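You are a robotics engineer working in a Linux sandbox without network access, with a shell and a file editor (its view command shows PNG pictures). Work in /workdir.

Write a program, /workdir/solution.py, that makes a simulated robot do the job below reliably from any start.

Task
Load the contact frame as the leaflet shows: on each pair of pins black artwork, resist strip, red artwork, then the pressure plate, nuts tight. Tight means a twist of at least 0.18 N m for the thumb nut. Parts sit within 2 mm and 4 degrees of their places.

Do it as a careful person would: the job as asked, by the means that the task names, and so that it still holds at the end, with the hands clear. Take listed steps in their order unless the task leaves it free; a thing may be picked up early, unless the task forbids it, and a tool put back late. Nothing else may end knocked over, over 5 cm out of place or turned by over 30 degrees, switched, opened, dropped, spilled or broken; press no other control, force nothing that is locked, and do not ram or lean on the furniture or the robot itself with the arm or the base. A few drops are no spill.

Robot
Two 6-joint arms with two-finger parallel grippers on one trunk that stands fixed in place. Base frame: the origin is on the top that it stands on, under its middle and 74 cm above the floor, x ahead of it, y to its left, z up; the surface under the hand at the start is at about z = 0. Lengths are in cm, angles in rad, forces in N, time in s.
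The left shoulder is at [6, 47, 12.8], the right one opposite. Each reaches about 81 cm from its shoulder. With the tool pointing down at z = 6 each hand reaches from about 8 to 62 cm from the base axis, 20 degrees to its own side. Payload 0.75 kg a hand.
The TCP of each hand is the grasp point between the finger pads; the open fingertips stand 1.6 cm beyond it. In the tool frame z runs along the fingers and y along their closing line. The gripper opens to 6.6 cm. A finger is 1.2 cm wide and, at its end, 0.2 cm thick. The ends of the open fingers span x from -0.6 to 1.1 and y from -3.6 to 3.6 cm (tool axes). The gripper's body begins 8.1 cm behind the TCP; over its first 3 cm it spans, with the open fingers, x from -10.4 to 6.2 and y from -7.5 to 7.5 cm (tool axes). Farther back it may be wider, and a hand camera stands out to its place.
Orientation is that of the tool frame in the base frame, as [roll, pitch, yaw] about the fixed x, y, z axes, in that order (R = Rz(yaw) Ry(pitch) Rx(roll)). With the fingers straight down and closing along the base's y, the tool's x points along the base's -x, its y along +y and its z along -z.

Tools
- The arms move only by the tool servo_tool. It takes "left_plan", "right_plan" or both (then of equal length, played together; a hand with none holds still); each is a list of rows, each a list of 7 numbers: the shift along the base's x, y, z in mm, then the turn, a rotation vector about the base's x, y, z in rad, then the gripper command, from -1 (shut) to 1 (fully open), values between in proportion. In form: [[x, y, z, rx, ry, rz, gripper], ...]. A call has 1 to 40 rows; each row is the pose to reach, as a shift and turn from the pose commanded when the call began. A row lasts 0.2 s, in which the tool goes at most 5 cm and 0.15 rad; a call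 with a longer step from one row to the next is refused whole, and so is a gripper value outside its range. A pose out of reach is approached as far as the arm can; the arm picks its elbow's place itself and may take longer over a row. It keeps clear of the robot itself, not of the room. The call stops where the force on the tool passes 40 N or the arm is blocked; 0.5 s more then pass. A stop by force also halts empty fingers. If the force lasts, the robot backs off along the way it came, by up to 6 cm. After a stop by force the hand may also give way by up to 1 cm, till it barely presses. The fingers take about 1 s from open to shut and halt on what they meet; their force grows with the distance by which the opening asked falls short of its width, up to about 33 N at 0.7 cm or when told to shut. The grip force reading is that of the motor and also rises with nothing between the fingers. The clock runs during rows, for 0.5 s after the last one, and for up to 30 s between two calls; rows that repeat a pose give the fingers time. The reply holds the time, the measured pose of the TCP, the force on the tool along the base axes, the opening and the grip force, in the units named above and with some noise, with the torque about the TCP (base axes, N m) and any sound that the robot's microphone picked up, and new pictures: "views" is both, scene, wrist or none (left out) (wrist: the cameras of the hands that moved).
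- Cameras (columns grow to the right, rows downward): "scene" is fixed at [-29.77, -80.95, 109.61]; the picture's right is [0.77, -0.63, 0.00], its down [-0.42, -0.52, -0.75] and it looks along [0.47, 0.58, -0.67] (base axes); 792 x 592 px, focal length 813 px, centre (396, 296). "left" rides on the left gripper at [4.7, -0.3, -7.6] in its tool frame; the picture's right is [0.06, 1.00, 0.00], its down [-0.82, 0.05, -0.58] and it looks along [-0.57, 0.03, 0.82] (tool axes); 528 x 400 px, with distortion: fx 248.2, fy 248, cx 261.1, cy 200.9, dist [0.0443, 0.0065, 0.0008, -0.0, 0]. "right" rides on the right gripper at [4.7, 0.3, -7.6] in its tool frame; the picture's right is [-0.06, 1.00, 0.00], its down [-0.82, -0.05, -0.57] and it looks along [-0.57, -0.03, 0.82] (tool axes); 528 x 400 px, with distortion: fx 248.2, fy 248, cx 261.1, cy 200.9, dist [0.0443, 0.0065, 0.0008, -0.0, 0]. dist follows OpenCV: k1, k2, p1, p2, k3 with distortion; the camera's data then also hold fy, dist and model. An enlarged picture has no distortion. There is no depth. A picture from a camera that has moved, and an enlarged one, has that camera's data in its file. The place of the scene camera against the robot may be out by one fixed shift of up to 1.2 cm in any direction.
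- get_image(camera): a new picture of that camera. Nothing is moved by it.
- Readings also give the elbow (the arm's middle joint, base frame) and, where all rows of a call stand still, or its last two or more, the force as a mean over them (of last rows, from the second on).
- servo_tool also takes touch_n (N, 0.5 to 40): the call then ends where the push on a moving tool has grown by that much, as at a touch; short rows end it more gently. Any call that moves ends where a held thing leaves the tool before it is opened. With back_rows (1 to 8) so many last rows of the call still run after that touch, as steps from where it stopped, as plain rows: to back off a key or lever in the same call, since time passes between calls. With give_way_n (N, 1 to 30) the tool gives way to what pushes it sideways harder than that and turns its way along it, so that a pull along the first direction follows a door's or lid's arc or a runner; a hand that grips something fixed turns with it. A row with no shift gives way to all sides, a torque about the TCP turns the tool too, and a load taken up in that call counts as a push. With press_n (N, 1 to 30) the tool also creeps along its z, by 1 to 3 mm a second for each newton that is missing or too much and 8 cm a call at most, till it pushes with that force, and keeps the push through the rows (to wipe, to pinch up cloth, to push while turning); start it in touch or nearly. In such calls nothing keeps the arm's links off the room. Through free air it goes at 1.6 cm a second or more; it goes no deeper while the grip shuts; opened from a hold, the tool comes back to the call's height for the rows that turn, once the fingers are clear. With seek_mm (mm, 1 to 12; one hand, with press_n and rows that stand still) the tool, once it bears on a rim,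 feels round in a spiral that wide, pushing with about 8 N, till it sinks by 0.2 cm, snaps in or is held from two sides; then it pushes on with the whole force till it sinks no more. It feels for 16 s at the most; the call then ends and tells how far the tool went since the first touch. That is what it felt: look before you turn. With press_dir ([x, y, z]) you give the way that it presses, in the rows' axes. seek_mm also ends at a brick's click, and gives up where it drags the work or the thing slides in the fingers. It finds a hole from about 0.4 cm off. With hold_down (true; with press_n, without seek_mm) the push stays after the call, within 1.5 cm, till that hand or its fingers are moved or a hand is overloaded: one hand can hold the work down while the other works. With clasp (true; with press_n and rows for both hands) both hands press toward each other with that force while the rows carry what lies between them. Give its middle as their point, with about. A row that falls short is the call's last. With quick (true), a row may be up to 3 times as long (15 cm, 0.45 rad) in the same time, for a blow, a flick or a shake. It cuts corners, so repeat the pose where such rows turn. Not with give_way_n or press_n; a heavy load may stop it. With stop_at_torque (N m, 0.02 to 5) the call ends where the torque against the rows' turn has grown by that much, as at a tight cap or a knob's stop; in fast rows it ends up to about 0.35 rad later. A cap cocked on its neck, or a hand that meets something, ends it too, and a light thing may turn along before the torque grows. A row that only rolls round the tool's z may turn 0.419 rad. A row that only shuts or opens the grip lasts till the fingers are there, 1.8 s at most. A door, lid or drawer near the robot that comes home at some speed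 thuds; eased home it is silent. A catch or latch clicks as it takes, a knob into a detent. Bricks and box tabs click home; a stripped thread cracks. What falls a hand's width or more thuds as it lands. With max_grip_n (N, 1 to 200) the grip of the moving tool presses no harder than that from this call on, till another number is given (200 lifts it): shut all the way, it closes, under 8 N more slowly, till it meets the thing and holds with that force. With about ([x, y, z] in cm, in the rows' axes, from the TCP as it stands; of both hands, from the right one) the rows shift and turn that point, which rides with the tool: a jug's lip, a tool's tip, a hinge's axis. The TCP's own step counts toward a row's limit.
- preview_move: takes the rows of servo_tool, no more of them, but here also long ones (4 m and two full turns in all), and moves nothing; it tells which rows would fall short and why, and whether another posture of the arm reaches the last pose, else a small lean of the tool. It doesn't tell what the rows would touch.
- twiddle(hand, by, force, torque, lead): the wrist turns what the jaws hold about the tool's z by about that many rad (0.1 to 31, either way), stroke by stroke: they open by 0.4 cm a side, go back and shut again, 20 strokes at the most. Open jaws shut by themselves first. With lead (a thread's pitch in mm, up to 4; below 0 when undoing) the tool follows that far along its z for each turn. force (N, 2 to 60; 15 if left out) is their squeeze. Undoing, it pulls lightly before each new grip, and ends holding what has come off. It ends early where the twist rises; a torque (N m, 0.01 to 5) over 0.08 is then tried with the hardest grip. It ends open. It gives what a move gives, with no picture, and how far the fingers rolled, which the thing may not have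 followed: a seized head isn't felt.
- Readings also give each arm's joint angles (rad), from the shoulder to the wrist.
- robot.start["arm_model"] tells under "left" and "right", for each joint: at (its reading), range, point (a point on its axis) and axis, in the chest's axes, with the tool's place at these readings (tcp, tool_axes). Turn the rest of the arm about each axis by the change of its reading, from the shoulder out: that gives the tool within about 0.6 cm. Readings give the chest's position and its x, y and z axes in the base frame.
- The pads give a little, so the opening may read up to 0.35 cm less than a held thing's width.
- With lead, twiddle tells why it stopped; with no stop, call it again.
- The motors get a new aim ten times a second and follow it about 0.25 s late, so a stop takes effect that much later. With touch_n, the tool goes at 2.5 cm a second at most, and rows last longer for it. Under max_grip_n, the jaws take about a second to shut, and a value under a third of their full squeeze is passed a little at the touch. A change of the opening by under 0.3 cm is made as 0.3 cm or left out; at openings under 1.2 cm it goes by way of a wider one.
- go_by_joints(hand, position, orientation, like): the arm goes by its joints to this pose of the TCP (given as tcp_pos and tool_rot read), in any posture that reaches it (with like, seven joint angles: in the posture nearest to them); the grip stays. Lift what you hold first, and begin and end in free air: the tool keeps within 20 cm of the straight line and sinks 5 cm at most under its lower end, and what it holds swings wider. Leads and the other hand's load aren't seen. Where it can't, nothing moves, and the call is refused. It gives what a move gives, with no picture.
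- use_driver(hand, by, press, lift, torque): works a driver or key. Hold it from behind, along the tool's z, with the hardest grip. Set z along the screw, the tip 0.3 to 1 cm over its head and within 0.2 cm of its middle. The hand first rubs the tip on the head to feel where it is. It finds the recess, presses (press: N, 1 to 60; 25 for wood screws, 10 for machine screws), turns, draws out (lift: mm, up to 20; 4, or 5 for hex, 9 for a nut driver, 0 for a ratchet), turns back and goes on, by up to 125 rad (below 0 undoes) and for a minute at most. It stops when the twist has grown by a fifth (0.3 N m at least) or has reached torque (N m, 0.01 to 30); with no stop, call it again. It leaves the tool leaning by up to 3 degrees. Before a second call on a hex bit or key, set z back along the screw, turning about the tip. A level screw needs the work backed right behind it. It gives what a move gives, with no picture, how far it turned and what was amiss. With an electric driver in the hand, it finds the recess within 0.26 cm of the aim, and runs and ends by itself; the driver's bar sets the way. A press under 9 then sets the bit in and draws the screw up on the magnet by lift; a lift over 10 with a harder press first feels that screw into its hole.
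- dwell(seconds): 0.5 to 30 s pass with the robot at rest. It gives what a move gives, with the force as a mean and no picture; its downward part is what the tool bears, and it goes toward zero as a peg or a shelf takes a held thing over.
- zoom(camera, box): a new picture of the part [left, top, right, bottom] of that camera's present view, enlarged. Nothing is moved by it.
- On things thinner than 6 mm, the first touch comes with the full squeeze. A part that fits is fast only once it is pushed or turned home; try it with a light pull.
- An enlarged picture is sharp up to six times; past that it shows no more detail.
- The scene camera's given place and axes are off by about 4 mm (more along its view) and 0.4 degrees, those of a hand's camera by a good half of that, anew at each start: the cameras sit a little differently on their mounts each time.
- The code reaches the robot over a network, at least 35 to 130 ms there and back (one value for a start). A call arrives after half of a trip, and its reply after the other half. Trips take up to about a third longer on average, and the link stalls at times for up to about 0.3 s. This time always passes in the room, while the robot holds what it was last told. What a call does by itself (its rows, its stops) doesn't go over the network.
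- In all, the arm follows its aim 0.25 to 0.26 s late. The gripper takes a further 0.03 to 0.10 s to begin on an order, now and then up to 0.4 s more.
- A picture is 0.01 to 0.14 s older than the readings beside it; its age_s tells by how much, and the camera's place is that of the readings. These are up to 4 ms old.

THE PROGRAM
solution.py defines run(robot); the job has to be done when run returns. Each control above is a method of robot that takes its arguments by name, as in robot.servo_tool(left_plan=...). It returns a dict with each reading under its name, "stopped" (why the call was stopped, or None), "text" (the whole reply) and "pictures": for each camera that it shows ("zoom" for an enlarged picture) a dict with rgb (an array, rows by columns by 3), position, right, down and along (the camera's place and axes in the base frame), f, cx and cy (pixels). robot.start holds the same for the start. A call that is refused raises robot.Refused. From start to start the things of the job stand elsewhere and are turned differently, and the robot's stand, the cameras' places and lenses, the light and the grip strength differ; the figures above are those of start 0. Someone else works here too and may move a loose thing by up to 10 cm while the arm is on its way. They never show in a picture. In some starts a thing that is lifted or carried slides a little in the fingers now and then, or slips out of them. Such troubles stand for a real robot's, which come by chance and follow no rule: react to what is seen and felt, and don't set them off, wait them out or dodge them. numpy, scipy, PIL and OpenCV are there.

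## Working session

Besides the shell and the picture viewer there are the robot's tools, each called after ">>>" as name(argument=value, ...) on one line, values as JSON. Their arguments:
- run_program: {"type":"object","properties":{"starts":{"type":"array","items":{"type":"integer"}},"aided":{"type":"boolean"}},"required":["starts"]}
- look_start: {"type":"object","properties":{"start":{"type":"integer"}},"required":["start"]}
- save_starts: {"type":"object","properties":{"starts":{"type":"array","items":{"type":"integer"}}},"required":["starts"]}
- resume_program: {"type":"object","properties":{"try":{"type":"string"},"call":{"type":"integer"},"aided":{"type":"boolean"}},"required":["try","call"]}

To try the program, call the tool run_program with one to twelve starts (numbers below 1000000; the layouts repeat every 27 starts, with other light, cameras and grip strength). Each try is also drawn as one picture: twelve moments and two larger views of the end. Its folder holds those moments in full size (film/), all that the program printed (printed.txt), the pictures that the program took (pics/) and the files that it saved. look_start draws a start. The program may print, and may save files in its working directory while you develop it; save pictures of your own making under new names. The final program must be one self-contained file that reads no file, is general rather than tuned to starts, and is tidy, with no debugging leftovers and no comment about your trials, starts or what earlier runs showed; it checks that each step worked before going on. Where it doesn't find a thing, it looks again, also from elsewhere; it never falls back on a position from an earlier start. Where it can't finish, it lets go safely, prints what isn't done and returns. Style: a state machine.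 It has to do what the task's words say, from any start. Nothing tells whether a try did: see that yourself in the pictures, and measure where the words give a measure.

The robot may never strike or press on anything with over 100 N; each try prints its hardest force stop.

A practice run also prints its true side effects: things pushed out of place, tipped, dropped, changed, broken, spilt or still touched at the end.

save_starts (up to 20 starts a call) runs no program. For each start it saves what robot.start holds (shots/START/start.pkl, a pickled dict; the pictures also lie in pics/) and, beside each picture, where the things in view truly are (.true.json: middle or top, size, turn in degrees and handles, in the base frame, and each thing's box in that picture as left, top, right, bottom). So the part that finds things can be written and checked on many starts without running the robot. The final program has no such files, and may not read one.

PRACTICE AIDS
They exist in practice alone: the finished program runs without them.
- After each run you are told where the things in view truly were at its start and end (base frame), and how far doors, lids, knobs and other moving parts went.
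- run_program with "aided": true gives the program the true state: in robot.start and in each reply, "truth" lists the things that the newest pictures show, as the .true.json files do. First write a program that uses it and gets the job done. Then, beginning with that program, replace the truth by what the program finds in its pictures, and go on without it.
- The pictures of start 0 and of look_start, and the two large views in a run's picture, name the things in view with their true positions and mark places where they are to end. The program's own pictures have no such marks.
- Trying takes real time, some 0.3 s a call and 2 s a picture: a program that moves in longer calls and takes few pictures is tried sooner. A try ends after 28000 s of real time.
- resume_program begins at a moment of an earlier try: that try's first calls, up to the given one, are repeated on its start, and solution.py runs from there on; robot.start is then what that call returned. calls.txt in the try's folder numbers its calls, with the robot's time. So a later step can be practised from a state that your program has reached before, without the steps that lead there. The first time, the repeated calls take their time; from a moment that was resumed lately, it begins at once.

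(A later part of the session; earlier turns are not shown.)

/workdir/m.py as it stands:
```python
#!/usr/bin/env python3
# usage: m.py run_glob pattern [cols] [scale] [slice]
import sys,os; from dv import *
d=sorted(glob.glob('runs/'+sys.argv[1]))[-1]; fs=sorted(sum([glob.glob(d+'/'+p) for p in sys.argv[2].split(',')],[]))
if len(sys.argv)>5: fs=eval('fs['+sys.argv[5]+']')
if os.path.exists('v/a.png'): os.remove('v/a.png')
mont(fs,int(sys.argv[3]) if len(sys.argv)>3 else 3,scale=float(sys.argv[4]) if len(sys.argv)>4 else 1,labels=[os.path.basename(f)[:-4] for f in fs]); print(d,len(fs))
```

>>> run_program(starts=[58,75,76,77,80,81], aided=true)

```text
start 58: the program ran to its end; ended at 1590 s after 1111 calls; force stops 0; side effects: frame nut on the floor; picture: runs/060_start58/film.png
truly, at the start (base frame, cm): register pin middle [20.2, 48.8, 2.1], turned 103.0 degrees; register pin middle [21.1, 44.9, 2.1], turned 103.0 degrees; register pin middle [21.9, 41.0, 2.1], turned 103.0 degrees; register pin middle [22.8, 37.1, 2.1], turned 103.0 degrees; bottom artwork middle [35.9, 40.6, 1.6], turned 10.0 degrees; resist strip middle [51.7, 43.4, 1.5], turned 10.0 degrees; top artwork middle [43.8, 42.0, 1.6], turned 10.0 degrees; bottom artwork middle [41.1, -4.9, 1.6], turned 2.0 degrees; resist strip middle [33.1, -5.2, 1.5], turned 2.0 degrees; top artwork middle [49.1, -4.5, 1.6], turned 2.0 degrees; pressure plate middle [47.5, 18.6, 1.7], turned -86.0 degrees; thumb nut middle [17.3, 12.4, 0.8], turned 166.0 degrees; thumb nut middle [26.2, -16.1, 0.8], turned 107.0 degrees; leaflet middle [59.9, -51.0, 13.3], turned -90.0 degrees; spacer sleeve middle [42.5, -33.0, 1.6], turned 90.0 degrees; spacer sleeve middle [36.5, -33.0,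 1.6], turned 90.0 degrees
truly, at the end (base frame, cm): register pin middle [25.4, 14.0, 2.9], turned 43.0 degrees; register pin middle [36.6, 14.0, 2.9], turned 79.0 degrees; register pin middle [25.4, 24.0, 2.9], turned 79.0 degrees; register pin middle [36.6, 24.0, 2.9], turned 139.0 degrees; resist strip middle [31.0, 24.0, 2.8], turned 90.0 degrees; top artwork middle [31.0, 13.9, 3.1], turned -90.0 degrees; resist strip middle [31.0, 14.0, 2.8], turned -90.0 degrees; top artwork middle [31.0, 23.9, 3.1], turned -90.0 degrees; pressure plate middle [30.9, 19.1, 4.9], turned 90.0 degrees; thumb nut middle [31.0, 9.0, 5.4], turned -44.0 degrees; register pin holder middle [21.3, 42.9, 0.7], turned -78.0 degrees; spacer sleeve middle [30.5, -33.0, 1.6], turned 90.0 degrees; spacer sleeve middle [36.5, -33.0, 1.6], turned 90.0 degrees; artwork rest middle [43.8, 42.0, 0.7], turned -80.0 degrees; spacer sleeve middle [42.5, -33.0, 1.6], turned 90.0 degrees; bellows cup middle [30.5, -27.5, 2.0], turned -90.0 degrees
PLACE: dropped at [36. 34. 10.]
PLACE: dropped at [52. 42. 10.]
PLACE: dropped at [46. -1.  9.]
PLACE: dropped at [27.  9. 10.]
PICK: the thumb nut is not seen at [34.3 12.2  0. ]
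PICK: the thumb nut is not seen at [34.3 12.2  0. ]
PICK: the thumb nut is not seen at [34.3 12.2  0. ]
PICK: the thumb nut is not seen at [34.3 12.2  0. ]
PICK: the thumb nut is not seen at [34.3 12.2  0. ]
PICK: the thumb nut is not seen at [34.3 12.2  0. ]
PICK: the thumb nut is not seen at [34.3 12.2  0. ]
PICK: the thumb nut is not seen at [34.3 12.2  0. ]
PICK: the thumb nut is not seen at [34.3 12.2  0. ]
PICK: the thumb nut is not seen at [34.3 12.2  0. ]
PICK: the thumb nut is not seen at [34.3 12.2  0. ]
Not done: a thumb nut is not in its place; a thumb nut was felt to hold only 0.00 N m.
cpu 181 [0.0, 0.0]

start 75: the program ran to its end; ended at 3202 s after 2942 calls; force stops 0; side effects: none; picture: runs/060_start75/film.png
truly, at the start (base frame, cm): register pin middle [19.8, 36.4, 2.1], turned 84.0 degrees; register pin middle [19.4, 32.4, 2.1], turned 84.0 degrees; register pin middle [19.0, 28.4, 2.1], turned 84.0 degrees; register pin middle [18.6, 24.4, 2.1], turned 84.0 degrees; bottom artwork middle [31.8, 45.4, 1.6], turned 0.0 degrees; resist strip middle [47.8, 45.5, 1.5], turned 0.0 degrees; top artwork middle [39.8, 45.5, 1.6], turned 0.0 degrees; bottom artwork middle [40.1, -5.9, 1.6], turned -2.0 degrees; resist strip middle [32.1, -5.6, 1.5], turned -2.0 degrees; top artwork middle [48.1, -6.2, 1.6], turned -2.0 degrees; pressure plate middle [46.6, 17.3, 1.7], turned -99.0 degrees; thumb nut middle [25.3, -11.3, 0.8], turned 10.0 degrees; thumb nut middle [10.4, -1.7, 0.8], turned 143.0 degrees; leaflet middle [59.9, -51.0, 13.3], turned -90.0 degrees; spacer sleeve middle [42.5, -33.0, 1.6], turned 90.0 degrees; spacer sleeve middle [36.5, -33.0, 1.6], turned 90.0 degrees
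truly, at the end (base frame, cm): register pin middle [28.5, 0.6, 2.9], turned 52.0 degrees; register pin middle [39.7, -0.2, 2.9], turned 120.0 degrees; register pin middle [29.2, 10.5, 2.9], turned 120.0 degrees; register pin middle [40.4, 9.8, 2.9], turned 142.0 degrees; resist strip middle [34.7, 10.1, 2.8], turned -94.0 degrees; top artwork middle [34.0, 0.2, 3.1], turned 86.0 degrees; bottom artwork middle [34.8, 10.1, 2.6], turned -94.0 degrees; resist strip middle [34.0, 0.2, 2.8], turned -94.0 degrees; top artwork middle [34.7, 10.1, 3.1], turned -94.0 degrees; pressure plate middle [34.5, 5.1, 4.9], turned 86.0 degrees; thumb nut middle [35.1, 15.1, 4.8], turned -27.0 degrees; thumb nut middle [33.8, -4.9, 4.9], turned 107.0 degrees; artwork rest middle [39.9, 47.1, 0.7], turned -89.0 degrees; spacer sleeve middle [30.5, -33.0, 1.6], turned 90.0 degrees; spacer sleeve middle [36.5, -33.0, 1.6], turned 90.0 degrees; bellows cup middle [30.5, -27.5, 2.0], turned -90.0 degrees
PLACE: dropped at [45. 42. 10.]
PLACE: dropped at [31. 30. 11.]
CHECK: the thumb nut is not in its place
SCREW: the thumb nut is not seen at [31.3 30.   3.4]
SCREW: the thumb nut is not seen at [31.5 29.9  3.4]
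SCREW: the contact frame is not seen at [31.3 19.9  0. ]
SCREW: the thumb nut is not seen at [31.6 26.6  3.5]
SCREW: the contact frame is not seen at [31.6 16.7  0. ]
SCREW: the thumb nut is not seen at [33.3 23.   3.5]
SCREW: the thumb nut is not seen at [33.2 22.8  3.7]
SCREW: the thumb nut is not seen at [33.5 22.8  3.5]
SCREW: the thumb nut is not seen at [33.5 22.7  3.4]
SCREW: the contact frame is not seen at [33.1 12.8  0. ]
SCREW: the thumb nut is not seen at [34.1 19.5  4. ]
Not done: a thumb nut was felt to hold only 0.00 N m.
cpu 97 [0.0, 0.0]

start 76: the program ran to its end; ended at 1715 s after 1295 calls; force stops 1, the hardest at 40 N; side effects: none; picture: runs/060_start76/film.png
truly, at the start (base frame, cm): register pin middle [17.9, 41.0, 2.1], turned 70.0 degrees; register pin middle [16.6, 37.2, 2.1], turned 70.0 degrees; register pin middle [15.2, 33.5, 2.1], turned 70.0 degrees; register pin middle [13.8, 29.7, 2.1], turned 70.0 degrees; bottom artwork middle [32.8, 41.6, 1.6], turned 13.0 degrees; resist strip middle [48.4, 45.1, 1.5], turned 13.0 degrees; top artwork middle [40.6, 43.4, 1.6], turned 13.0 degrees; bottom artwork middle [47.9, -6.1, 1.6], turned 16.0 degrees; resist strip middle [40.3, -8.3, 1.5], turned 16.0 degrees; top artwork middle [55.6, -3.9, 1.6], turned 16.0 degrees; pressure plate middle [47.3, 22.0, 1.7], turned -85.0 degrees; thumb nut middle [21.7, -11.6, 0.8], turned 108.0 degrees; thumb nut middle [16.5, 23.8, 0.8], turned 128.0 degrees; leaflet middle [59.9, -51.0, 13.3], turned -90.0 degrees; spacer sleeve middle [42.5, -33.0, 1.6], turned 90.0 degrees; spacer sleeve middle [36.5, -33.0, 1.6], turned 90.0 degrees
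truly, at the end (base frame, cm): register pin middle [25.8, 13.0, 2.9], turned 48.0 degrees; register pin middle [37.0, 13.3, 2.9], turned 81.0 degrees; register pin middle [25.5, 23.0, 2.9], turned 81.0 degrees; register pin middle [36.7, 23.4, 2.9], turned 99.0 degrees; bottom artwork middle [31.4, 13.2, 2.6], turned -88.0 degrees; resist strip middle [31.1, 23.2, 2.8], turned 92.0 degrees; top artwork middle [31.3, 13.2, 3.0], turned -88.0 degrees; bottom artwork middle [31.1, 23.1, 2.5], turned 92.0 degrees; resist strip middle [31.4, 13.2, 2.8], turned 92.0 degrees; top artwork middle [31.1, 23.1, 3.0], turned 92.0 degrees; pressure plate middle [31.2, 18.1, 4.9], turned 92.0 degrees; thumb nut middle [30.9, 28.2, 4.8], turned 48.0 degrees; thumb nut middle [31.6, 8.2, 4.8], turned -101.0 degrees; artwork rest middle [40.6, 43.4, 0.7], turned -77.0 degrees; spacer sleeve middle [36.5, -33.0, 1.6], turned 90.0 degrees; spacer sleeve middle [30.5, -33.0, 1.6], turned 90.0 degrees
PLACE: dropped at [32. 40. 10.]
PLACE: dropped at [33.  8. 11.]
PICK: the left hand stopped: stopped in row 1 (left hand): the force on the tool passed its limit at 40 N (the readings are from after the stop); the commanded pose is now the measured one
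PICK: the fingers closed to 5.97 cm on the resist strip
PICK: the left hand is held off [34.3  5.7  2.3]
PLACE: the contact frame is not seen at [30.2 18.2  0. ]
PICK: the left hand is held off [53.   1.3  1.9]
PICK: the right hand is held off [ 56.3 -10.8   1.9]
PLACE: dropped at [49. -0.  9.]
PICK: the left hand is held off [49.2  2.6  1.2]
PICK: the right hand is held off [49.1  0.8  1.8]
PICK: the left hand is held off [49.8  5.9  0.7]
PLACE: dropped at [25. 13. 10.]
PICK: the thumb nut is not seen at [ 20.8 -12.3   0. ]
PLACE: dropped at [24.  2.  9.]
The contact frame is loaded and its nuts are tight.
cpu 120 [np.float64(0.31), np.float64(0.29)]

start 77: the program ran to its end; ended at 628 s after 538 calls; force stops 2, the hardest at 44 N; side effects: none; picture: runs/060_start77/film.png
truly, at the start (base frame, cm): register pin middle [19.0, 35.2, 2.1], turned 81.0 degrees; register pin middle [18.3, 31.2, 2.1], turned 81.0 degrees; register pin middle [17.7, 27.2, 2.1], turned 81.0 degrees; register pin middle [17.1, 23.3, 2.1], turned 81.0 degrees; bottom artwork middle [34.2, 46.5, 1.6], turned 1.0 degrees; resist strip middle [50.2, 46.7, 1.5], turned 1.0 degrees; top artwork middle [42.2, 46.6, 1.6], turned 1.0 degrees; bottom artwork middle [34.7, -3.7, 1.6], turned -5.0 degrees; resist strip middle [26.7, -3.0, 1.5], turned -5.0 degrees; top artwork middle [42.7, -4.5, 1.6], turned -5.0 degrees; pressure plate middle [47.6, 21.4, 1.7], turned -91.0 degrees; thumb nut middle [20.0, -12.0, 0.8], turned 93.0 degrees; thumb nut middle [49.8, -5.2, 0.8], turned -8.0 degrees; leaflet middle [59.9, -51.0, 13.3], turned -90.0 degrees; spacer sleeve middle [42.5, -33.0, 1.6], turned 90.0 degrees; spacer sleeve middle [36.5, -33.0, 1.6], turned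 90.0 degrees
truly, at the end (base frame, cm): register pin middle [25.2, 14.5, 2.9], turned 122.0 degrees; register pin middle [36.4, 14.3, 2.9], turned 135.0 degrees; register pin middle [25.3, 24.4, 2.9], turned 135.0 degrees; register pin middle [36.5, 24.3, 2.9], turned 120.0 degrees; bottom artwork middle [30.9, 24.3, 2.6], turned 89.0 degrees; resist strip middle [50.2, 46.7, 1.5], turned 1.0 degrees; top artwork middle [42.2, 46.6, 1.6], turned 1.0 degrees; bottom artwork middle [30.8, 14.4, 2.6], turned -91.0 degrees; resist strip middle [29.4, 5.4, 0.8], turned -87.0 degrees; top artwork middle [42.9, -5.0, 1.6], turned -5.0 degrees; pressure plate middle [47.6, 21.4, 1.7], turned -91.0 degrees; thumb nut middle [20.0, -12.0, 0.8], turned 93.0 degrees; thumb nut middle [49.8, -5.2, 0.8], turned -8.0 degrees; artwork rest middle [42.2, 46.6, 0.7], turned -89.0 degrees; spacer sleeve middle [30.5, -33.0, 1.6], turned 90.0 degrees; spacer sleeve middle [24.5, -33.0, 1.6], turned 90.0 degrees
PLACE: dropped at [30.  7. 10.]
PICK: the right hand stopped: stopped in row 1 (right hand): the force on the tool passed its limit at 40 N (the readings are from after the stop); the commanded pose is now the measured one
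PICK: the resist strip at [30.1  6.1  0.6] cannot be reached
PICK: the left hand is held off [29.1  5.8  1.6]
PICK: the left hand is held off [33.   6.   1.7]
PICK: the left hand is held off [27.1  5.8  1.6]
PICK: the right hand is held off [32.8  6.   1.7]
PICK: the left hand is held off [27.1  5.8  1.6]
PICK: the left hand is held off [32.8  6.   1.7]
PICK: the left hand stopped: stopped in row 1 (left hand): the force on the tool passed its limit at 44 N (the readings are from after the stop); the commanded pose is now the measured one
PICK: the left hand is held off [31.2  5.9  1.3]
Not done: a resist strip is not in its place; a red artwork is not in its place; a pressure plate is not in its place; a thumb nut is not in its place.
cpu 61 [0.0, 0.0]

start 80: the program ran to its end; ended at 1081 s after 833 calls; force stops 0; side effects: none; picture: runs/060_start80/film.png
truly, at the start (base frame, cm): register pin middle [15.6, 36.2, 2.1], turned 81.0 degrees; register pin middle [14.9, 32.3, 2.1], turned 81.0 degrees; register pin middle [14.3, 28.3, 2.1], turned 81.0 degrees; register pin middle [13.6, 24.4, 2.1], turned 81.0 degrees; bottom artwork middle [32.2, 41.2, 1.6], turned 1.0 degrees; resist strip middle [48.2, 41.3, 1.5], turned 1.0 degrees; top artwork middle [40.2, 41.2, 1.6], turned 1.0 degrees; bottom artwork middle [38.2, -7.1, 1.6], turned 13.0 degrees; resist strip middle [30.4, -8.9, 1.5], turned 13.0 degrees; top artwork middle [46.0, -5.4, 1.6], turned 13.0 degrees; pressure plate middle [47.4, 19.8, 1.7], turned -96.0 degrees; thumb nut middle [22.6, 2.5, 0.8], turned 56.0 degrees; thumb nut middle [12.1, 15.0, 0.8], turned 116.0 degrees; leaflet middle [59.9, -51.0, 13.3], turned -90.0 degrees; spacer sleeve middle [42.5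, -33.0, 1.6], turned 90.0 degrees; spacer sleeve middle [36.5, -33.0, 1.6], turned 90.0 degrees
truly, at the end (base frame, cm): register pin middle [25.4, 14.0, 2.9], turned 60.0 degrees; register pin middle [36.6, 14.0, 2.9], turned 91.0 degrees; register pin middle [25.4, 23.9, 2.9], turned 79.0 degrees; register pin middle [36.6, 23.9, 2.9], turned 101.0 degrees; resist strip middle [31.6, 26.5, 2.6], turned 90.0 degrees; top artwork middle [31.0, 14.0, 3.1], turned -90.0 degrees; bottom artwork middle [31.0, 23.9, 3.0], turned -90.0 degrees; resist strip middle [31.0, 14.0, 2.8], turned 90.0 degrees; top artwork middle [31.0, 23.8, 4.1], turned 90.0 degrees; pressure plate middle [31.0, 18.9, 5.5], turned 90.0 degrees; thumb nut middle [31.0, 9.0, 5.4], turned 55.0 degrees; thumb nut middle [17.6, 29.9, 1.3], turned 158.0 degrees; artwork rest middle [40.2, 41.2, 0.7], turned -89.0 degrees; spacer sleeve middle [30.5, -33.0, 1.6], turned 90.0 degrees; spacer sleeve middle [36.5, -33.0, 1.6], turned 90.0 degrees; bellows cup middle [30.5, -27.5, 2.0], turned -90.0 degrees
PLACE: dropped at [32. 24. 11.]
CHECK: the red artwork is not in its place
PLACE: dropped at [25. 24. 11.]
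PICK: the thumb nut at [32.7 11.4  0. ] cannot be reached
PICK: the thumb nut at [32.7 11.4  0. ] cannot be reached
PICK: the thumb nut at [32.7 11.4  0. ] cannot be reached
PICK: the thumb nut at [32.7 11.4  0. ] cannot be reached
PICK: the thumb nut at [32.7 11.4  0. ] cannot be reached
PICK: the thumb nut at [32.7 11.4  0. ] cannot be reached
PICK: the thumb nut at [32.7 11.4  0. ] cannot be reached
PICK: the thumb nut at [32.7 11.4  0. ] cannot be reached
PICK: the thumb nut at [32.7 11.4  0. ] cannot be reached
PICK: the thumb nut at [32.7 11.4  0. ] cannot be reached
Not done: a thumb nut is not in its place; a thumb nut was felt to hold only 0.00 N m.
cpu 130 [0.0, 0.0]

start 81: the program ran to its end; ended at 1304 s after 942 calls; force stops 0; side effects: none; picture: runs/060_start81/film.png
truly, at the start (base frame, cm): register pin middle [19.0, 43.6, 2.1], turned 84.0 degrees; register pin middle [18.6, 39.7, 2.1], turned 84.0 degrees; register pin middle [18.1, 35.7, 2.1], turned 84.0 degrees; register pin middle [17.7, 31.7, 2.1], turned 84.0 degrees; bottom artwork middle [32.4, 40.2, 1.6], turned 8.0 degrees; resist strip middle [48.2, 42.5, 1.5], turned 8.0 degrees; top artwork middle [40.3, 41.4, 1.6], turned 8.0 degrees; bottom artwork middle [38.1, -6.3, 1.6], turned -22.0 degrees; resist strip middle [30.7, -3.3, 1.5], turned -22.0 degrees; top artwork middle [45.5, -9.3, 1.6], turned -22.0 degrees; pressure plate middle [47.8, 19.4, 1.7], turned -87.0 degrees; thumb nut middle [16.1, -6.4, 0.8], turned -75.0 degrees; thumb nut middle [17.9, 14.1, 0.8], turned 142.0 degrees; artwork rest middle [38.1, -6.3, 0.7], turned -112.0 degrees; contact frame base middle [31.0, 19.0, 2.7], turned -90.0 degrees; artwork rest middle [40.3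, 41.4, 0.7], turned -82.0 degrees
truly, at the end (base frame, cm): register pin middle [25.4, 14.0, 2.9], turned 34.0 degrees; register pin middle [36.6, 14.0, 2.9], turned 56.0 degrees; register pin middle [25.4, 24.0, 2.9], turned 79.0 degrees; register pin middle [36.6, 24.0, 2.9], turned 146.0 degrees; bottom artwork middle [30.9, 14.0, 2.6], turned -90.0 degrees; resist strip middle [31.1, 24.0, 2.8], turned 90.0 degrees; top artwork middle [31.0, 14.1, 3.1], turned 90.0 degrees; resist strip middle [31.0, 14.0, 2.8], turned -90.0 degrees; top artwork middle [31.1, 24.0, 3.1], turned 90.0 degrees; pressure plate middle [31.0, 19.1, 4.9], turned 90.0 degrees; thumb nut middle [31.0, 9.0, 5.4], turned 140.0 degrees; artwork rest middle [40.3, 41.4, 0.7], turned -82.0 degrees; spacer sleeve middle [30.5, -33.0, 1.6], turned 90.0 degrees; spacer sleeve middle [36.5, -33.0, 1.6], turned 90.0 degrees; spacer sleeve middle [24.5, -33.0, 1.6], turned 90.0 degrees; spacer sleeve middle [42.5, -33.0, 1.6], turned 90.0 degrees
PLACE: dropped at [30. 13. 11.]
PLACE: dropped at [46. 19.  8.]
PLACE: dropped at [27. 19. 11.]
PICK: the thumb nut is not seen at [33.  10.6  0. ]
PICK: the thumb nut is not seen at [33.  10.6  0. ]
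PICK: the thumb nut is not seen at [33.  10.6  0. ]
PICK: the thumb nut is not seen at [33.  10.6  0. ]
PICK: the thumb nut is not seen at [33.  10.6  0. ]
PICK: the thumb nut is not seen at [33.  10.6  0. ]
PICK: the thumb nut is not seen at [33.1 10.6  0. ]
PICK: the thumb nut is not seen at [33.  10.6  0. ]
PICK: the thumb nut is not seen at [33.  10.6  0. ]
PICK: the thumb nut is not seen at [33.  10.6  0. ]
Not done: a thumb nut is not in its place; a thumb nut was felt to hold only 0.00 N m.
cpu 139 [0.0, 0.0]
```

```bash
cd /workdir && awk '/INJECTED DROP thumb/{f=1} f' runs/060_start75/log.txt | grep -v "preview\|  go \|knurl" | head -90 | cut -c1-150
```

```text
[594] INJECTED DROP thumb nut [31.06 29.63 11.32]
[594] RECOVER t=605 left ('thumb nut', (0, 10.0, 4.0)) 
[594] TROUBLE dropped at [31. 30. 11.]
[596]    set_fingers (1.5, None) -> 1.5 tips[30.99 29.67 11.75]
[596] CHECK t=608 left ('thumb nut', (0, 10.0, 4.0)) 
[599]    fit d122 Nut s0.08 v0.82 d17 [0.01 0.07 0.11] [-1.05  0.07 -0.  ]
[599]    sight RAISED the thumb nut is not seen at [31.3 29.9  4.6]
[599]    sees_seated NO
[600]    first_allowed left n22 k0 cost1.3 tips[30.1 30.6 11.9] head-30 lean-5
[604]    fit d123 Nut s0.19 v1.00 d17 [-0.06 -0.09  0.45] [ 0.65 -0.87 -0.  ]
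[604]    sight RAISED the thumb nut is not seen at [31.3 29.9  4.6]
[604]    sees_seated NO
[605]    first_allowed left n12 k0 cost1.7 tips[32.  31.1 11.9] head-120 lean-5
[609]    fit d124 Nut s0.18 v1.00 d17 [-0.1   0.03 -0.06] [ 0.86 -1.89 -0.01]
[609]    sight RAISED the thumb nut is not seen at [31.3 29.9  4.6]
[609]    sees_seated NO
[610]    first_allowed left n6 k0 cost1.7 tips[30.6 28.7 11.9] head60 lean-5
[614]    fit d125 Nut s0.14 v1.00 d17 [-0.01  0.04  0.46] [-0.79 -0.06 -0.  ]
[614]    sight RAISED the thumb nut is not seen at [31.3 29.9  4.6]
[614]    sees_seated NO
[614] RECOVER t=626 left ('thumb nut', (0, 10.0, 4.0)) 
[614] TROUBLE the thumb nut is not in its place
[615] FIND_PART t=628 left ('thumb nut', (0, 10.0, 4.0)) 
[616]    first_allowed left n36 k0 cost0.3 tips[31.3 29.4 22. ] head0 lean15
[619]    things thumb nut(27.8,26.8,2.89|-0) thumb nut(31.3,9.7,4.08|0)
[619] PICK t=632 left ('thumb nut', (0, 10.0, 4.0)) thumb nut(27.8,26.8,2.89|-0)
[620]    first_allowed left n93 k0 cost1.3 tips[27.8 26.9  3.4] head-90 lean-0
[624]    fit d126 Nut s0.72 v1.00 d16 [0.08 0.08 0.65] [ 0.22 -0.26 -0.  ]
[624]    sight nut at [27.84 26.87  3.54]
[628]    fit d127 Nut s0.75 v1.00 d12 [-0.    0.01  0.06] [ 0.07  0.08 -0.  ]
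[628]    sight nut at [27.84 26.88  3.6 ]
[628]    settle miss 0.14 0.27
[629]    settle miss 0.11 0.02
[630]    set_fingers (0, 20.0) -> 2.53 tips[27.87 27.07  4.04]
[636]    fit d128 Nut s0.62 v1.00 d11 [ 0.   -0.12 -0.04] [ 1.73  0.38 -0.  ]
[636] PLACE t=646 left ('thumb nut', (0, 10.0, 4.0)) 
[637]    first_allowed left n22 k0 cost0.1 tips[31.1 30.1  5.1] head-45 lean-2
[642]    fit d129 Nut s0.59 v1.00 d11 [-0.   -0.01 -0.02] [ 0.22 -0.19  0.  ]
[642]    fit d130 Frame s0.80 v0.40 d25 [0.06 0.05 0.01] [ 0.01  0.05 -0.17]
[646]    fit d131 Nut s0.68 v1.00 d11 [ 0.02 -0.05 -0.03] [-2.34 -1.3  -0.  ]
[646]    fit d132 Frame s0.77 v0.44 d21 [-0.   -0.06  0.04] [ 0.07  0.05 -0.07]
[648]    settle miss 0.05 0.00
[649]    dip 1.00 mark[[-0.07, 10.12, 4.52]]
[650]    set_fingers (3.75, None) -> 3.78 tips[31.12 30.19  5.09]
[651] CHECK t=660 left ('thumb nut', (0, 10.0, 4.0)) 
[654]    fit d133 Nut s0.53 v1.00 d13 [-0.09  0.08 -0.62] [-2.31 -2.14  0.  ]
[654]    sight RAISED the thumb nut is not seen at [31.4 29.9  4.7]
[654]    sees_seated NO
[655]    first_allowed left n22 k0 cost1.4 tips[30.2 30.6 12. ] head-30 lean-5
[659]    fit d134 Nut s0.28 v1.00 d17 [-0.02 -0.09  0.02] [1.54 0.62 0.  ]
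[659]    sight RAISED the thumb nut is not seen at [31.4 29.9  4.7]
[659]    sees_seated NO
[660]    first_allowed left n12 k0 cost1.7 tips[30.7 28.7 12. ] head60 lean-5
[664]    fit d135 Nut s0.67 v1.00 d17 [-0.08  0.02 -0.97] [-0.82 -0.56  0.  ]
[664]    sight nut at [31.3  29.91  3.68]
[664] SCREW t=669 left  
[665]    first_allowed left n23 k0 cost0.0 tips[32.  19.5 15. ] head-30 lean15
[668]    fit d136 Frame s0.73 v0.78 d25 [-0.03  0.04 -0.06] [-0.01  0.01  0.07]
[672]    fit d137 Nut s0.91 v1.00 d13 [0.02 0.   0.43] [-0.01  0.   -0.  ]
[672]    sight nut at [31.32  9.94  4.67]
[677]    fit d138 Nut s0.92 v1.00 d11 [-0.04  0.   -0.09] [0.05 0.02 0.  ]
[677]    sight nut at [31.29  9.93  4.62]
[680]    settle miss 0.04 0.04
[681]    set_fingers (0, 200) -> 2.48 tips[31.32  9.8   5.13]
[682]    roll -2.65 q6 -2.64 tw 0.05 open 2.48 [31.23  9.99  5.06]
[683]    set_fingers (4.8, None) -> 4.78 tips[31.38  9.91  4.72]
[687]    fit d139 Nut s0.85 v1.00 d11 [ 0.08 -0.06 -0.07] [ 0.08 -0.02  0.  ]
[687]    sight nut at [31.3   9.93  4.52]
[691]    settle miss 0.02 0.14
[692]    set_fingers (0, 200) -> 2.46 tips[31.33  9.73  5.13]
[693]    roll -2.65 q6 -2.64 tw 0.06 open 2.46 [31.34  9.94  5.04]
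[694]    set_fingers (4.8, None) -> 4.77 tips[31.5   9.84  4.8 ]
[698]    fit d140 Nut s0.86 v1.00 d11 [-0.08  0.02 -0.15] [0.1  0.08 0.  ]
[698]    sight nut at [31.26  9.96  4.37]
[701]    settle miss 0.06 0.03
[702]    set_fingers (0, 200) -> 2.43 tips[31.35  9.75  4.91]
[703]    roll -2.65 q6 -2.64 tw 0.02 open 2.42 [31.31  9.96  4.79]
[704]    set_fingers (4.8, None) -> 4.82 tips[31.46  9.97  4.57]
[708]    fit d141 Nut s0.97 v1.00 d10 [-0.01 -0.03 -0.01] [-0.02 -0.02 -0.  ]
[708]    sight nut at [31.3   9.93  4.36]
[709]    settle miss 0.02 0.07
[710]    set_fingers (0, 200) -> 2.42 tips[31.35  9.62  5.08]
[710]    RISE [-0.   -0.09  0.15] sides [-1.08 -0.98  0.22  1.5  -1.13 -1.08] fric [ 3.5 19.7  7.7  3.3  4.5  3.8]
[712]    roll -2.65 q6 -2.64 tw 0.04 open 2.42 [31.42  9.93  5.01]
[713]    set_fingers (4.8, None) -> 4.82 tips[31.52  9.92  4.81]
[717]    fit d142 Nut s0.97 v1.00 d11 [-0.13 -0.   -0.09] [ 0.03 -0.01  0.  ]
[717]    sight nut at [31.29  9.93  4.27]
[718]    settle miss 0.05 0.07
[719]    set_fingers (0, 200) -> 2.42 tips[31.33  9.63  4.82]
[720]    roll -2.65 q6 -2.64 tw 0.03 open 2.42 [31.39  9.93  4.71]
```

```bash
cd /workdir && python3 m.py '060_start75' 'd126*,d127*,d128*,d131*,d133*,d134*,d135*,d136*' 4 0.8; awk '/INJECTED DROP thumb/{f=1} f' runs/060_start75/log.txt | grep -v "preview\|  go \|knurl" | sed -n '91,400p' | grep "SCREW\|sight\|roll" | head -50 | cut -c1-110
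```

```text
runs/060_start75 8
[725]    sight nut at [31.3   9.95  4.15]
[729]    roll -2.65 q6 -2.64 tw 0.05 open 2.43 [31.28  9.97  4.5 ]
[734]    sight nut at [31.3   9.97  4.04]
[735] SCREW t=840 left  
[744]    sight nut at [31.37 29.93  3.53]
[749]    sight nut at [31.36 29.96  3.46]
[759]    roll 2.54 q6 2.56 tw 0.11 open 2.46 [31.27 30.07  4.03]
[761]    roll 2.45 q6 2.46 tw 0.08 open 2.46 [31.32 30.06  4.04]
[763]    roll 2.35 q6 2.36 tw 0.16 open 2.46 [31.37 30.05  4.03]
[765]    roll 2.26 q6 2.27 tw 0.09 open 2.46 [31.4  30.08  4.04]
[767]    roll 2.16 q6 2.17 tw 0.10 open 2.46 [31.41 30.07  4.03]
[769]    roll 2.07 q6 2.09 tw 0.12 open 2.46 [31.43 30.06  4.04]
[771]    roll 1.98 q6 1.99 tw 0.07 open 2.46 [31.44 30.08  4.05]
[773]    roll 1.88 q6 1.89 tw 0.10 open 2.46 [31.45 30.08  4.04]
[775]    roll 1.79 q6 1.80 tw 0.09 open 2.46 [31.46 30.1   4.04]
[777]    roll -2.65 q6 -2.64 tw 0.14 open 2.46 [31.36 29.97  4.04]
[783]    sight nut at [31.35 30.06  3.48]
[796]    roll 2.55 q6 2.56 tw 0.01 open 2.48 [31.37 29.87  4.02]
[798]    roll 2.45 q6 2.47 tw 0.02 open 2.48 [31.39 29.84  4.03]
[800]    roll 2.37 q6 2.38 tw 0.03 open 2.48 [31.39 29.83  4.02]
[802]    roll -2.65 q6 -2.63 tw 0.11 open 2.48 [31.4  29.9   4.01]
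[807]    sight nut at [31.42 29.91  3.55]
[816]    roll 2.57 q6 2.58 tw 0.11 open 2.46 [31.43 29.84  4.03]
[818]    roll 2.47 q6 2.48 tw 0.10 open 2.46 [31.45 29.87  4.03]
[820]    roll 2.37 q6 2.38 tw 0.09 open 2.48 [31.44 29.88  4.03]
[822]    roll -2.65 q6 -2.64 tw 0.11 open 2.46 [31.52 29.94  4.04]
[827]    sight nut at [31.43 30.02  3.49]
[832]    roll 2.54 q6 2.55 tw 0.09 open 2.46 [31.44 29.93  4.04]
[834]    roll 2.44 q6 2.45 tw 0.07 open 2.46 [31.44 29.92  4.05]
[836]    roll 2.35 q6 2.36 tw 0.11 open 2.46 [31.44 29.92  4.03]
[838]    roll -2.65 q6 -2.64 tw 0.08 open 2.45 [31.48 29.94  4.04]
[843]    sight nut at [31.3  29.93  3.47]
[849]    roll 2.56 q6 2.56 tw 0.04 open 2.42 [31.34 29.9   4.05]
[851]    roll 2.46 q6 2.46 tw 0.03 open 2.42 [31.37 29.91  4.02]
[853]    roll 2.36 q6 2.37 tw 0.16 open 2.42 [31.39 29.9   4.02]
[855]    roll 2.26 q6 2.27 tw 0.03 open 2.42 [31.38 29.89  4.02]
[857]    roll 2.17 q6 2.18 tw 0.10 open 2.42 [31.38 29.91  4.02]
[859]    roll 2.07 q6 2.08 tw 0.11 open 2.42 [31.4  29.92  4.03]
[861]    roll -2.65 q6 -2.64 tw 0.10 open 2.42 [31.35 29.95  4.01]
[866]    sight nut at [31.37 29.92  3.55]
[873]    roll 2.57 q6 2.59 tw 0.14 open 2.42 [31.33 29.94  4.04]
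[875]    roll 2.48 q6 2.50 tw 0.14 open 2.42 [31.37 29.93  4.03]
[877]    roll 2.39 q6 2.40 tw 0.18 open 2.42 [31.38 29.93  4.03]
[879]    roll 2.30 q6 2.31 tw 0.14 open 2.42 [31.39 29.94  4.04]
[881]    roll 2.21 q6 2.22 tw 0.16 open 2.42 [31.39 29.93  4.04]
[883]    roll 2.11 q6 2.13 tw 0.14 open 2.42 [31.38 29.94  4.05]
[885]    roll 2.03 q6 2.04 tw 0.12 open 2.42 [31.39 29.91  4.03]
[887]    roll 1.94 q6 1.95 tw 0.13 open 2.42 [31.39 29.92  4.03]
[889]    roll 1.84 q6 1.86 tw 0.13 open 2.42 [31.39 29.93  4.03]
[891]    roll 1.76 q6 1.77 tw 0.11 open 2.42 [31.4  29.92  4.03]
```

View /workdir/v/a.png

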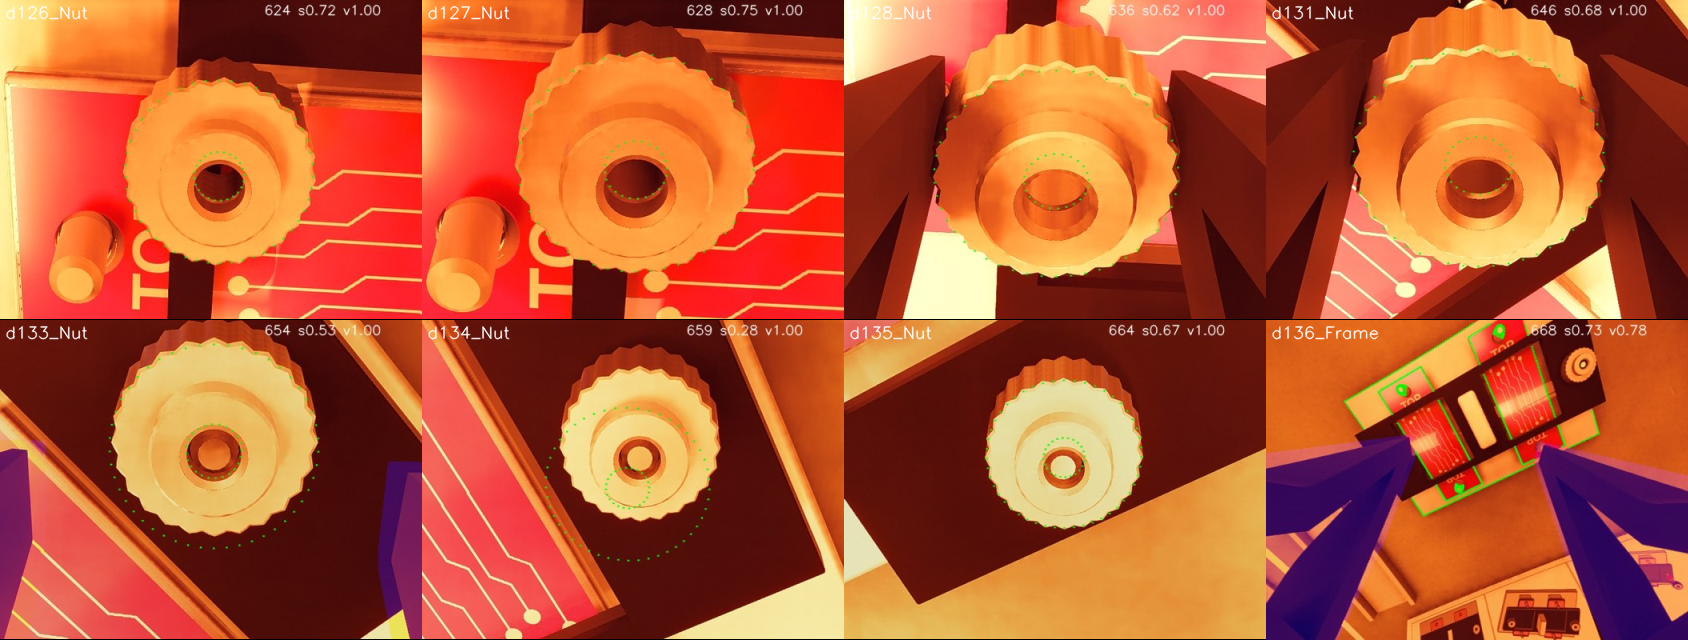

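```bash
cd /workdir && awk '/INJECTED DROP/{f=1} f' runs/060_start77/log.txt | grep -v "preview\|  go \|knurl\|RECOVER\|FIND_PART" | head -64 | cut -c1-150; python3 m.py '060_start77' 'd06[4-9]*,d07[0-7]*' 4 0.75
```

```text
[314] INJECTED DROP resist strip [29.83  7.03 10.23]
[314] TROUBLE dropped at [30.  7. 10.]
[316]    set_fingers (2.5700000000000003, None) -> 2.52 tips[28.41  5.86  9.56]
[317]    first_allowed left n21 k0 cost0.4 tips[29.5  7.6 21.8] head-150 lean15
[320]    things resist strip(30.1,6.1,0.76|3)
[320] PICK t=338 left ('resist strip', (0, -5.0, 2.6999999999999997)) resist strip(30.1,6.1,0.76|3)
[321]    first_allowed left n2 k0 cost5.3 tips[32.1  6.3  0.4] head9 lean19
[323]    first_allowed right n18 k0 cost1.4 tips[30.4  1.6 22.1] head-90 lean28
[326]    fit d064 Strip s0.95 v1.00 d32 [-0.01 -0.    0.01] [-0.43 -0.43 -0.07]
[327]    first_allowed right n9 k0 cost1.8 tips[29.3  4.8  8.6] head60 lean-8
[330]    fit d065 Strip s0.98 v0.89 d18 [ 0. -0. -0.] [ 2.5  -0.08 -0.02]
[332]    first_allowed right n8 k1 cost1.4 tips[30.1  3.9  8.3] head-90 lean28
[335]    fit d066 Strip s0.98 v0.81 d18 [0.   0.   0.01] [0.93 0.03 0.  ]
[337]    first_allowed right n7 k1 cost1.2 tips[31.2  4.2  8.3] head-60 lean28
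[340]    fit d067 Strip s0.98 v0.88 d18 [ 0.03 -0.03  0.07] [0.67 0.23 0.06]
[342]    first_allowed right n6 k1 cost2.0 tips[30.   1.9 13.9] head90 lean-8
[345]    fit d068 Strip s0.99 v1.00 d24 [0.01 0.17 0.03] [-4.18 -0.09 -0.09]
[347]    first_allowed right n5 k1 cost1.7 tips[27.9  2.5 13.9] head60 lean-8
[350]    fit d069 Strip s0.99 v1.00 d24 [-0.    0.   -0.06] [-2.3  -0.9  -0.08]
[352]    first_allowed right n4 k1 cost1.3 tips[31.8  3.4 14.3] head-60 lean28
[355]    fit d070 Strip s0.98 v1.00 d24 [-0.01  0.02  0.01] [ 2.11  0.2  -0.07]
[356]    first_allowed right n2 k0 cost4.7 tips[32.1  6.3  0.4] head9 lean19
[359]    fit d071 Strip s0.98 v0.93 d18 [-0.05  0.    0.05] [ 1.12 -0.08  0.03]
[362]    fit d072 Strip s0.99 v0.66 d14 [ 0.04 -0.03 -0.14] [-0.74 -0.29  0.05]
[363] REPLY stopped in row 1 (right hand): the force on the tool passed its limit at 40 N (the readings are from after the stop); the commanded pose i
[363]    settle RAISED the right hand stopped: stopped in row 1 (right hand): the force on the tool passed its limit at 40 N (the readings are from af
[363] TROUBLE the right hand stopped: stopped in row 1 (right hand): the force on the tool passed its limit at 40 N (the readings are from after the s
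[368]    first_allowed left n21 k0 cost0.4 tips[30.6  5.8 21.8] head60 lean15
[371]    things resist strip(30.1,6.1,0.56|3)
[371] PICK t=407 left ('resist strip', (0, -5.0, 2.6999999999999997)) resist strip(30.1,6.1,0.56|3)
[371] TROUBLE the resist strip at [30.1  6.1  0.6] cannot be reached
[373]    first_allowed left n21 k0 cost0.7 tips[30.7  6.1 21.8] head90 lean15
[376]    things resist strip(30.1,6.1,0.53|3)
[376] PICK t=414 left ('resist strip', (0, -5.0, 2.6999999999999997)) resist strip(30.1,6.1,0.53|3)
[377]    first_allowed left n3 k0 cost4.3 tips[28.1  5.9  0.1] head-2 lean28
[380]    fit d073 Strip s0.98 v1.00 d19 [-0.05 -0.01  0.22] [24.91  0.25  0.17]
[383]    fit d074 Strip s0.97 v1.00 d11 [0.02 0.01 0.03] [-0.68  0.11 -0.31]
[383]    settle miss 0.05 0.47
[386]    settle RAISED the left hand is held off [29.1  5.8  1.6]
[386] TROUBLE the left hand is held off [29.1  5.8  1.6]
[389]    first_allowed left n21 k0 cost0.9 tips[29.7  6.6 21.8] head-150 lean15
[393]    things resist strip(30.1,6.1,0.72|3)
[393] PICK t=437 left ('resist strip', (0, -5.0, 2.6999999999999997)) resist strip(30.1,6.1,0.72|3)
[394]    first_allowed left n2 k0 cost5.7 tips[32.1  6.3  0.3] head9 lean19
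[397]    fit d075 Strip s0.98 v0.83 d18 [-0.04  0.04  0.06] [ 0.64 -1.31  0.38]
[400]    fit d076 Strip s0.98 v0.66 d12 [ 0.06 -0.01 -0.11] [-1.48  0.19  0.01]
[407]    settle miss 0.12 0.06
[410]    settle RAISED the left hand is held off [33.   6.   1.7]
[410] TROUBLE the left hand is held off [33.   6.   1.7]
[413]    first_allowed left n21 k0 cost0.9 tips[30.1  6.7 21.8] head-180 lean15
[417]    things resist strip(30.0,6.1,0.67|2)
[417] PICK t=468 left ('resist strip', (0, -5.0, 2.6999999999999997)) resist strip(30.0,6.1,0.67|2)
[418]    first_allowed left n2 k0 cost6.4 tips[28.   6.2  0.3] head176 lean19
[421]    fit d077 Strip s0.96 v0.89 d18 [-0.02  0.02  0.01] [ 0.42 -0.31  0.06]
[424]    fit d078 Strip s0.96 v0.66 d11 [-0.04  0.01 -0.06] [-1.46 -0.11 -0.07]
[428]    settle miss 0.10 0.18
[431]    settle RAISED the left hand is held off [27.1  5.8  1.6]
[431] TROUBLE the left hand is held off [27.1  5.8  1.6]
[434]    first_allowed left n21 k0 cost0.6 tips[29.9  6.8 21.8] head-180 lean15
[438]    things resist strip(30.0,6.1,0.69|2)
[438] PICK t=487 left ('resist strip', (0, -5.0, 2.6999999999999997)) resist strip(30.0,6.1,0.69|2)
[439]    first_allowed left n2 k0 cost9.5 tips[32.   6.3  0.3] head9 lean19
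[441]    first_allowed right n1 k0 cost4.2 tips[32.   6.3  0.3] head9 lean19
[444]    fit d079 Strip s0.98 v0.83 d18 [-0.08  0.03  0.03] [ 0.71 -0.49  0.02]
runs/060_start77 14
```

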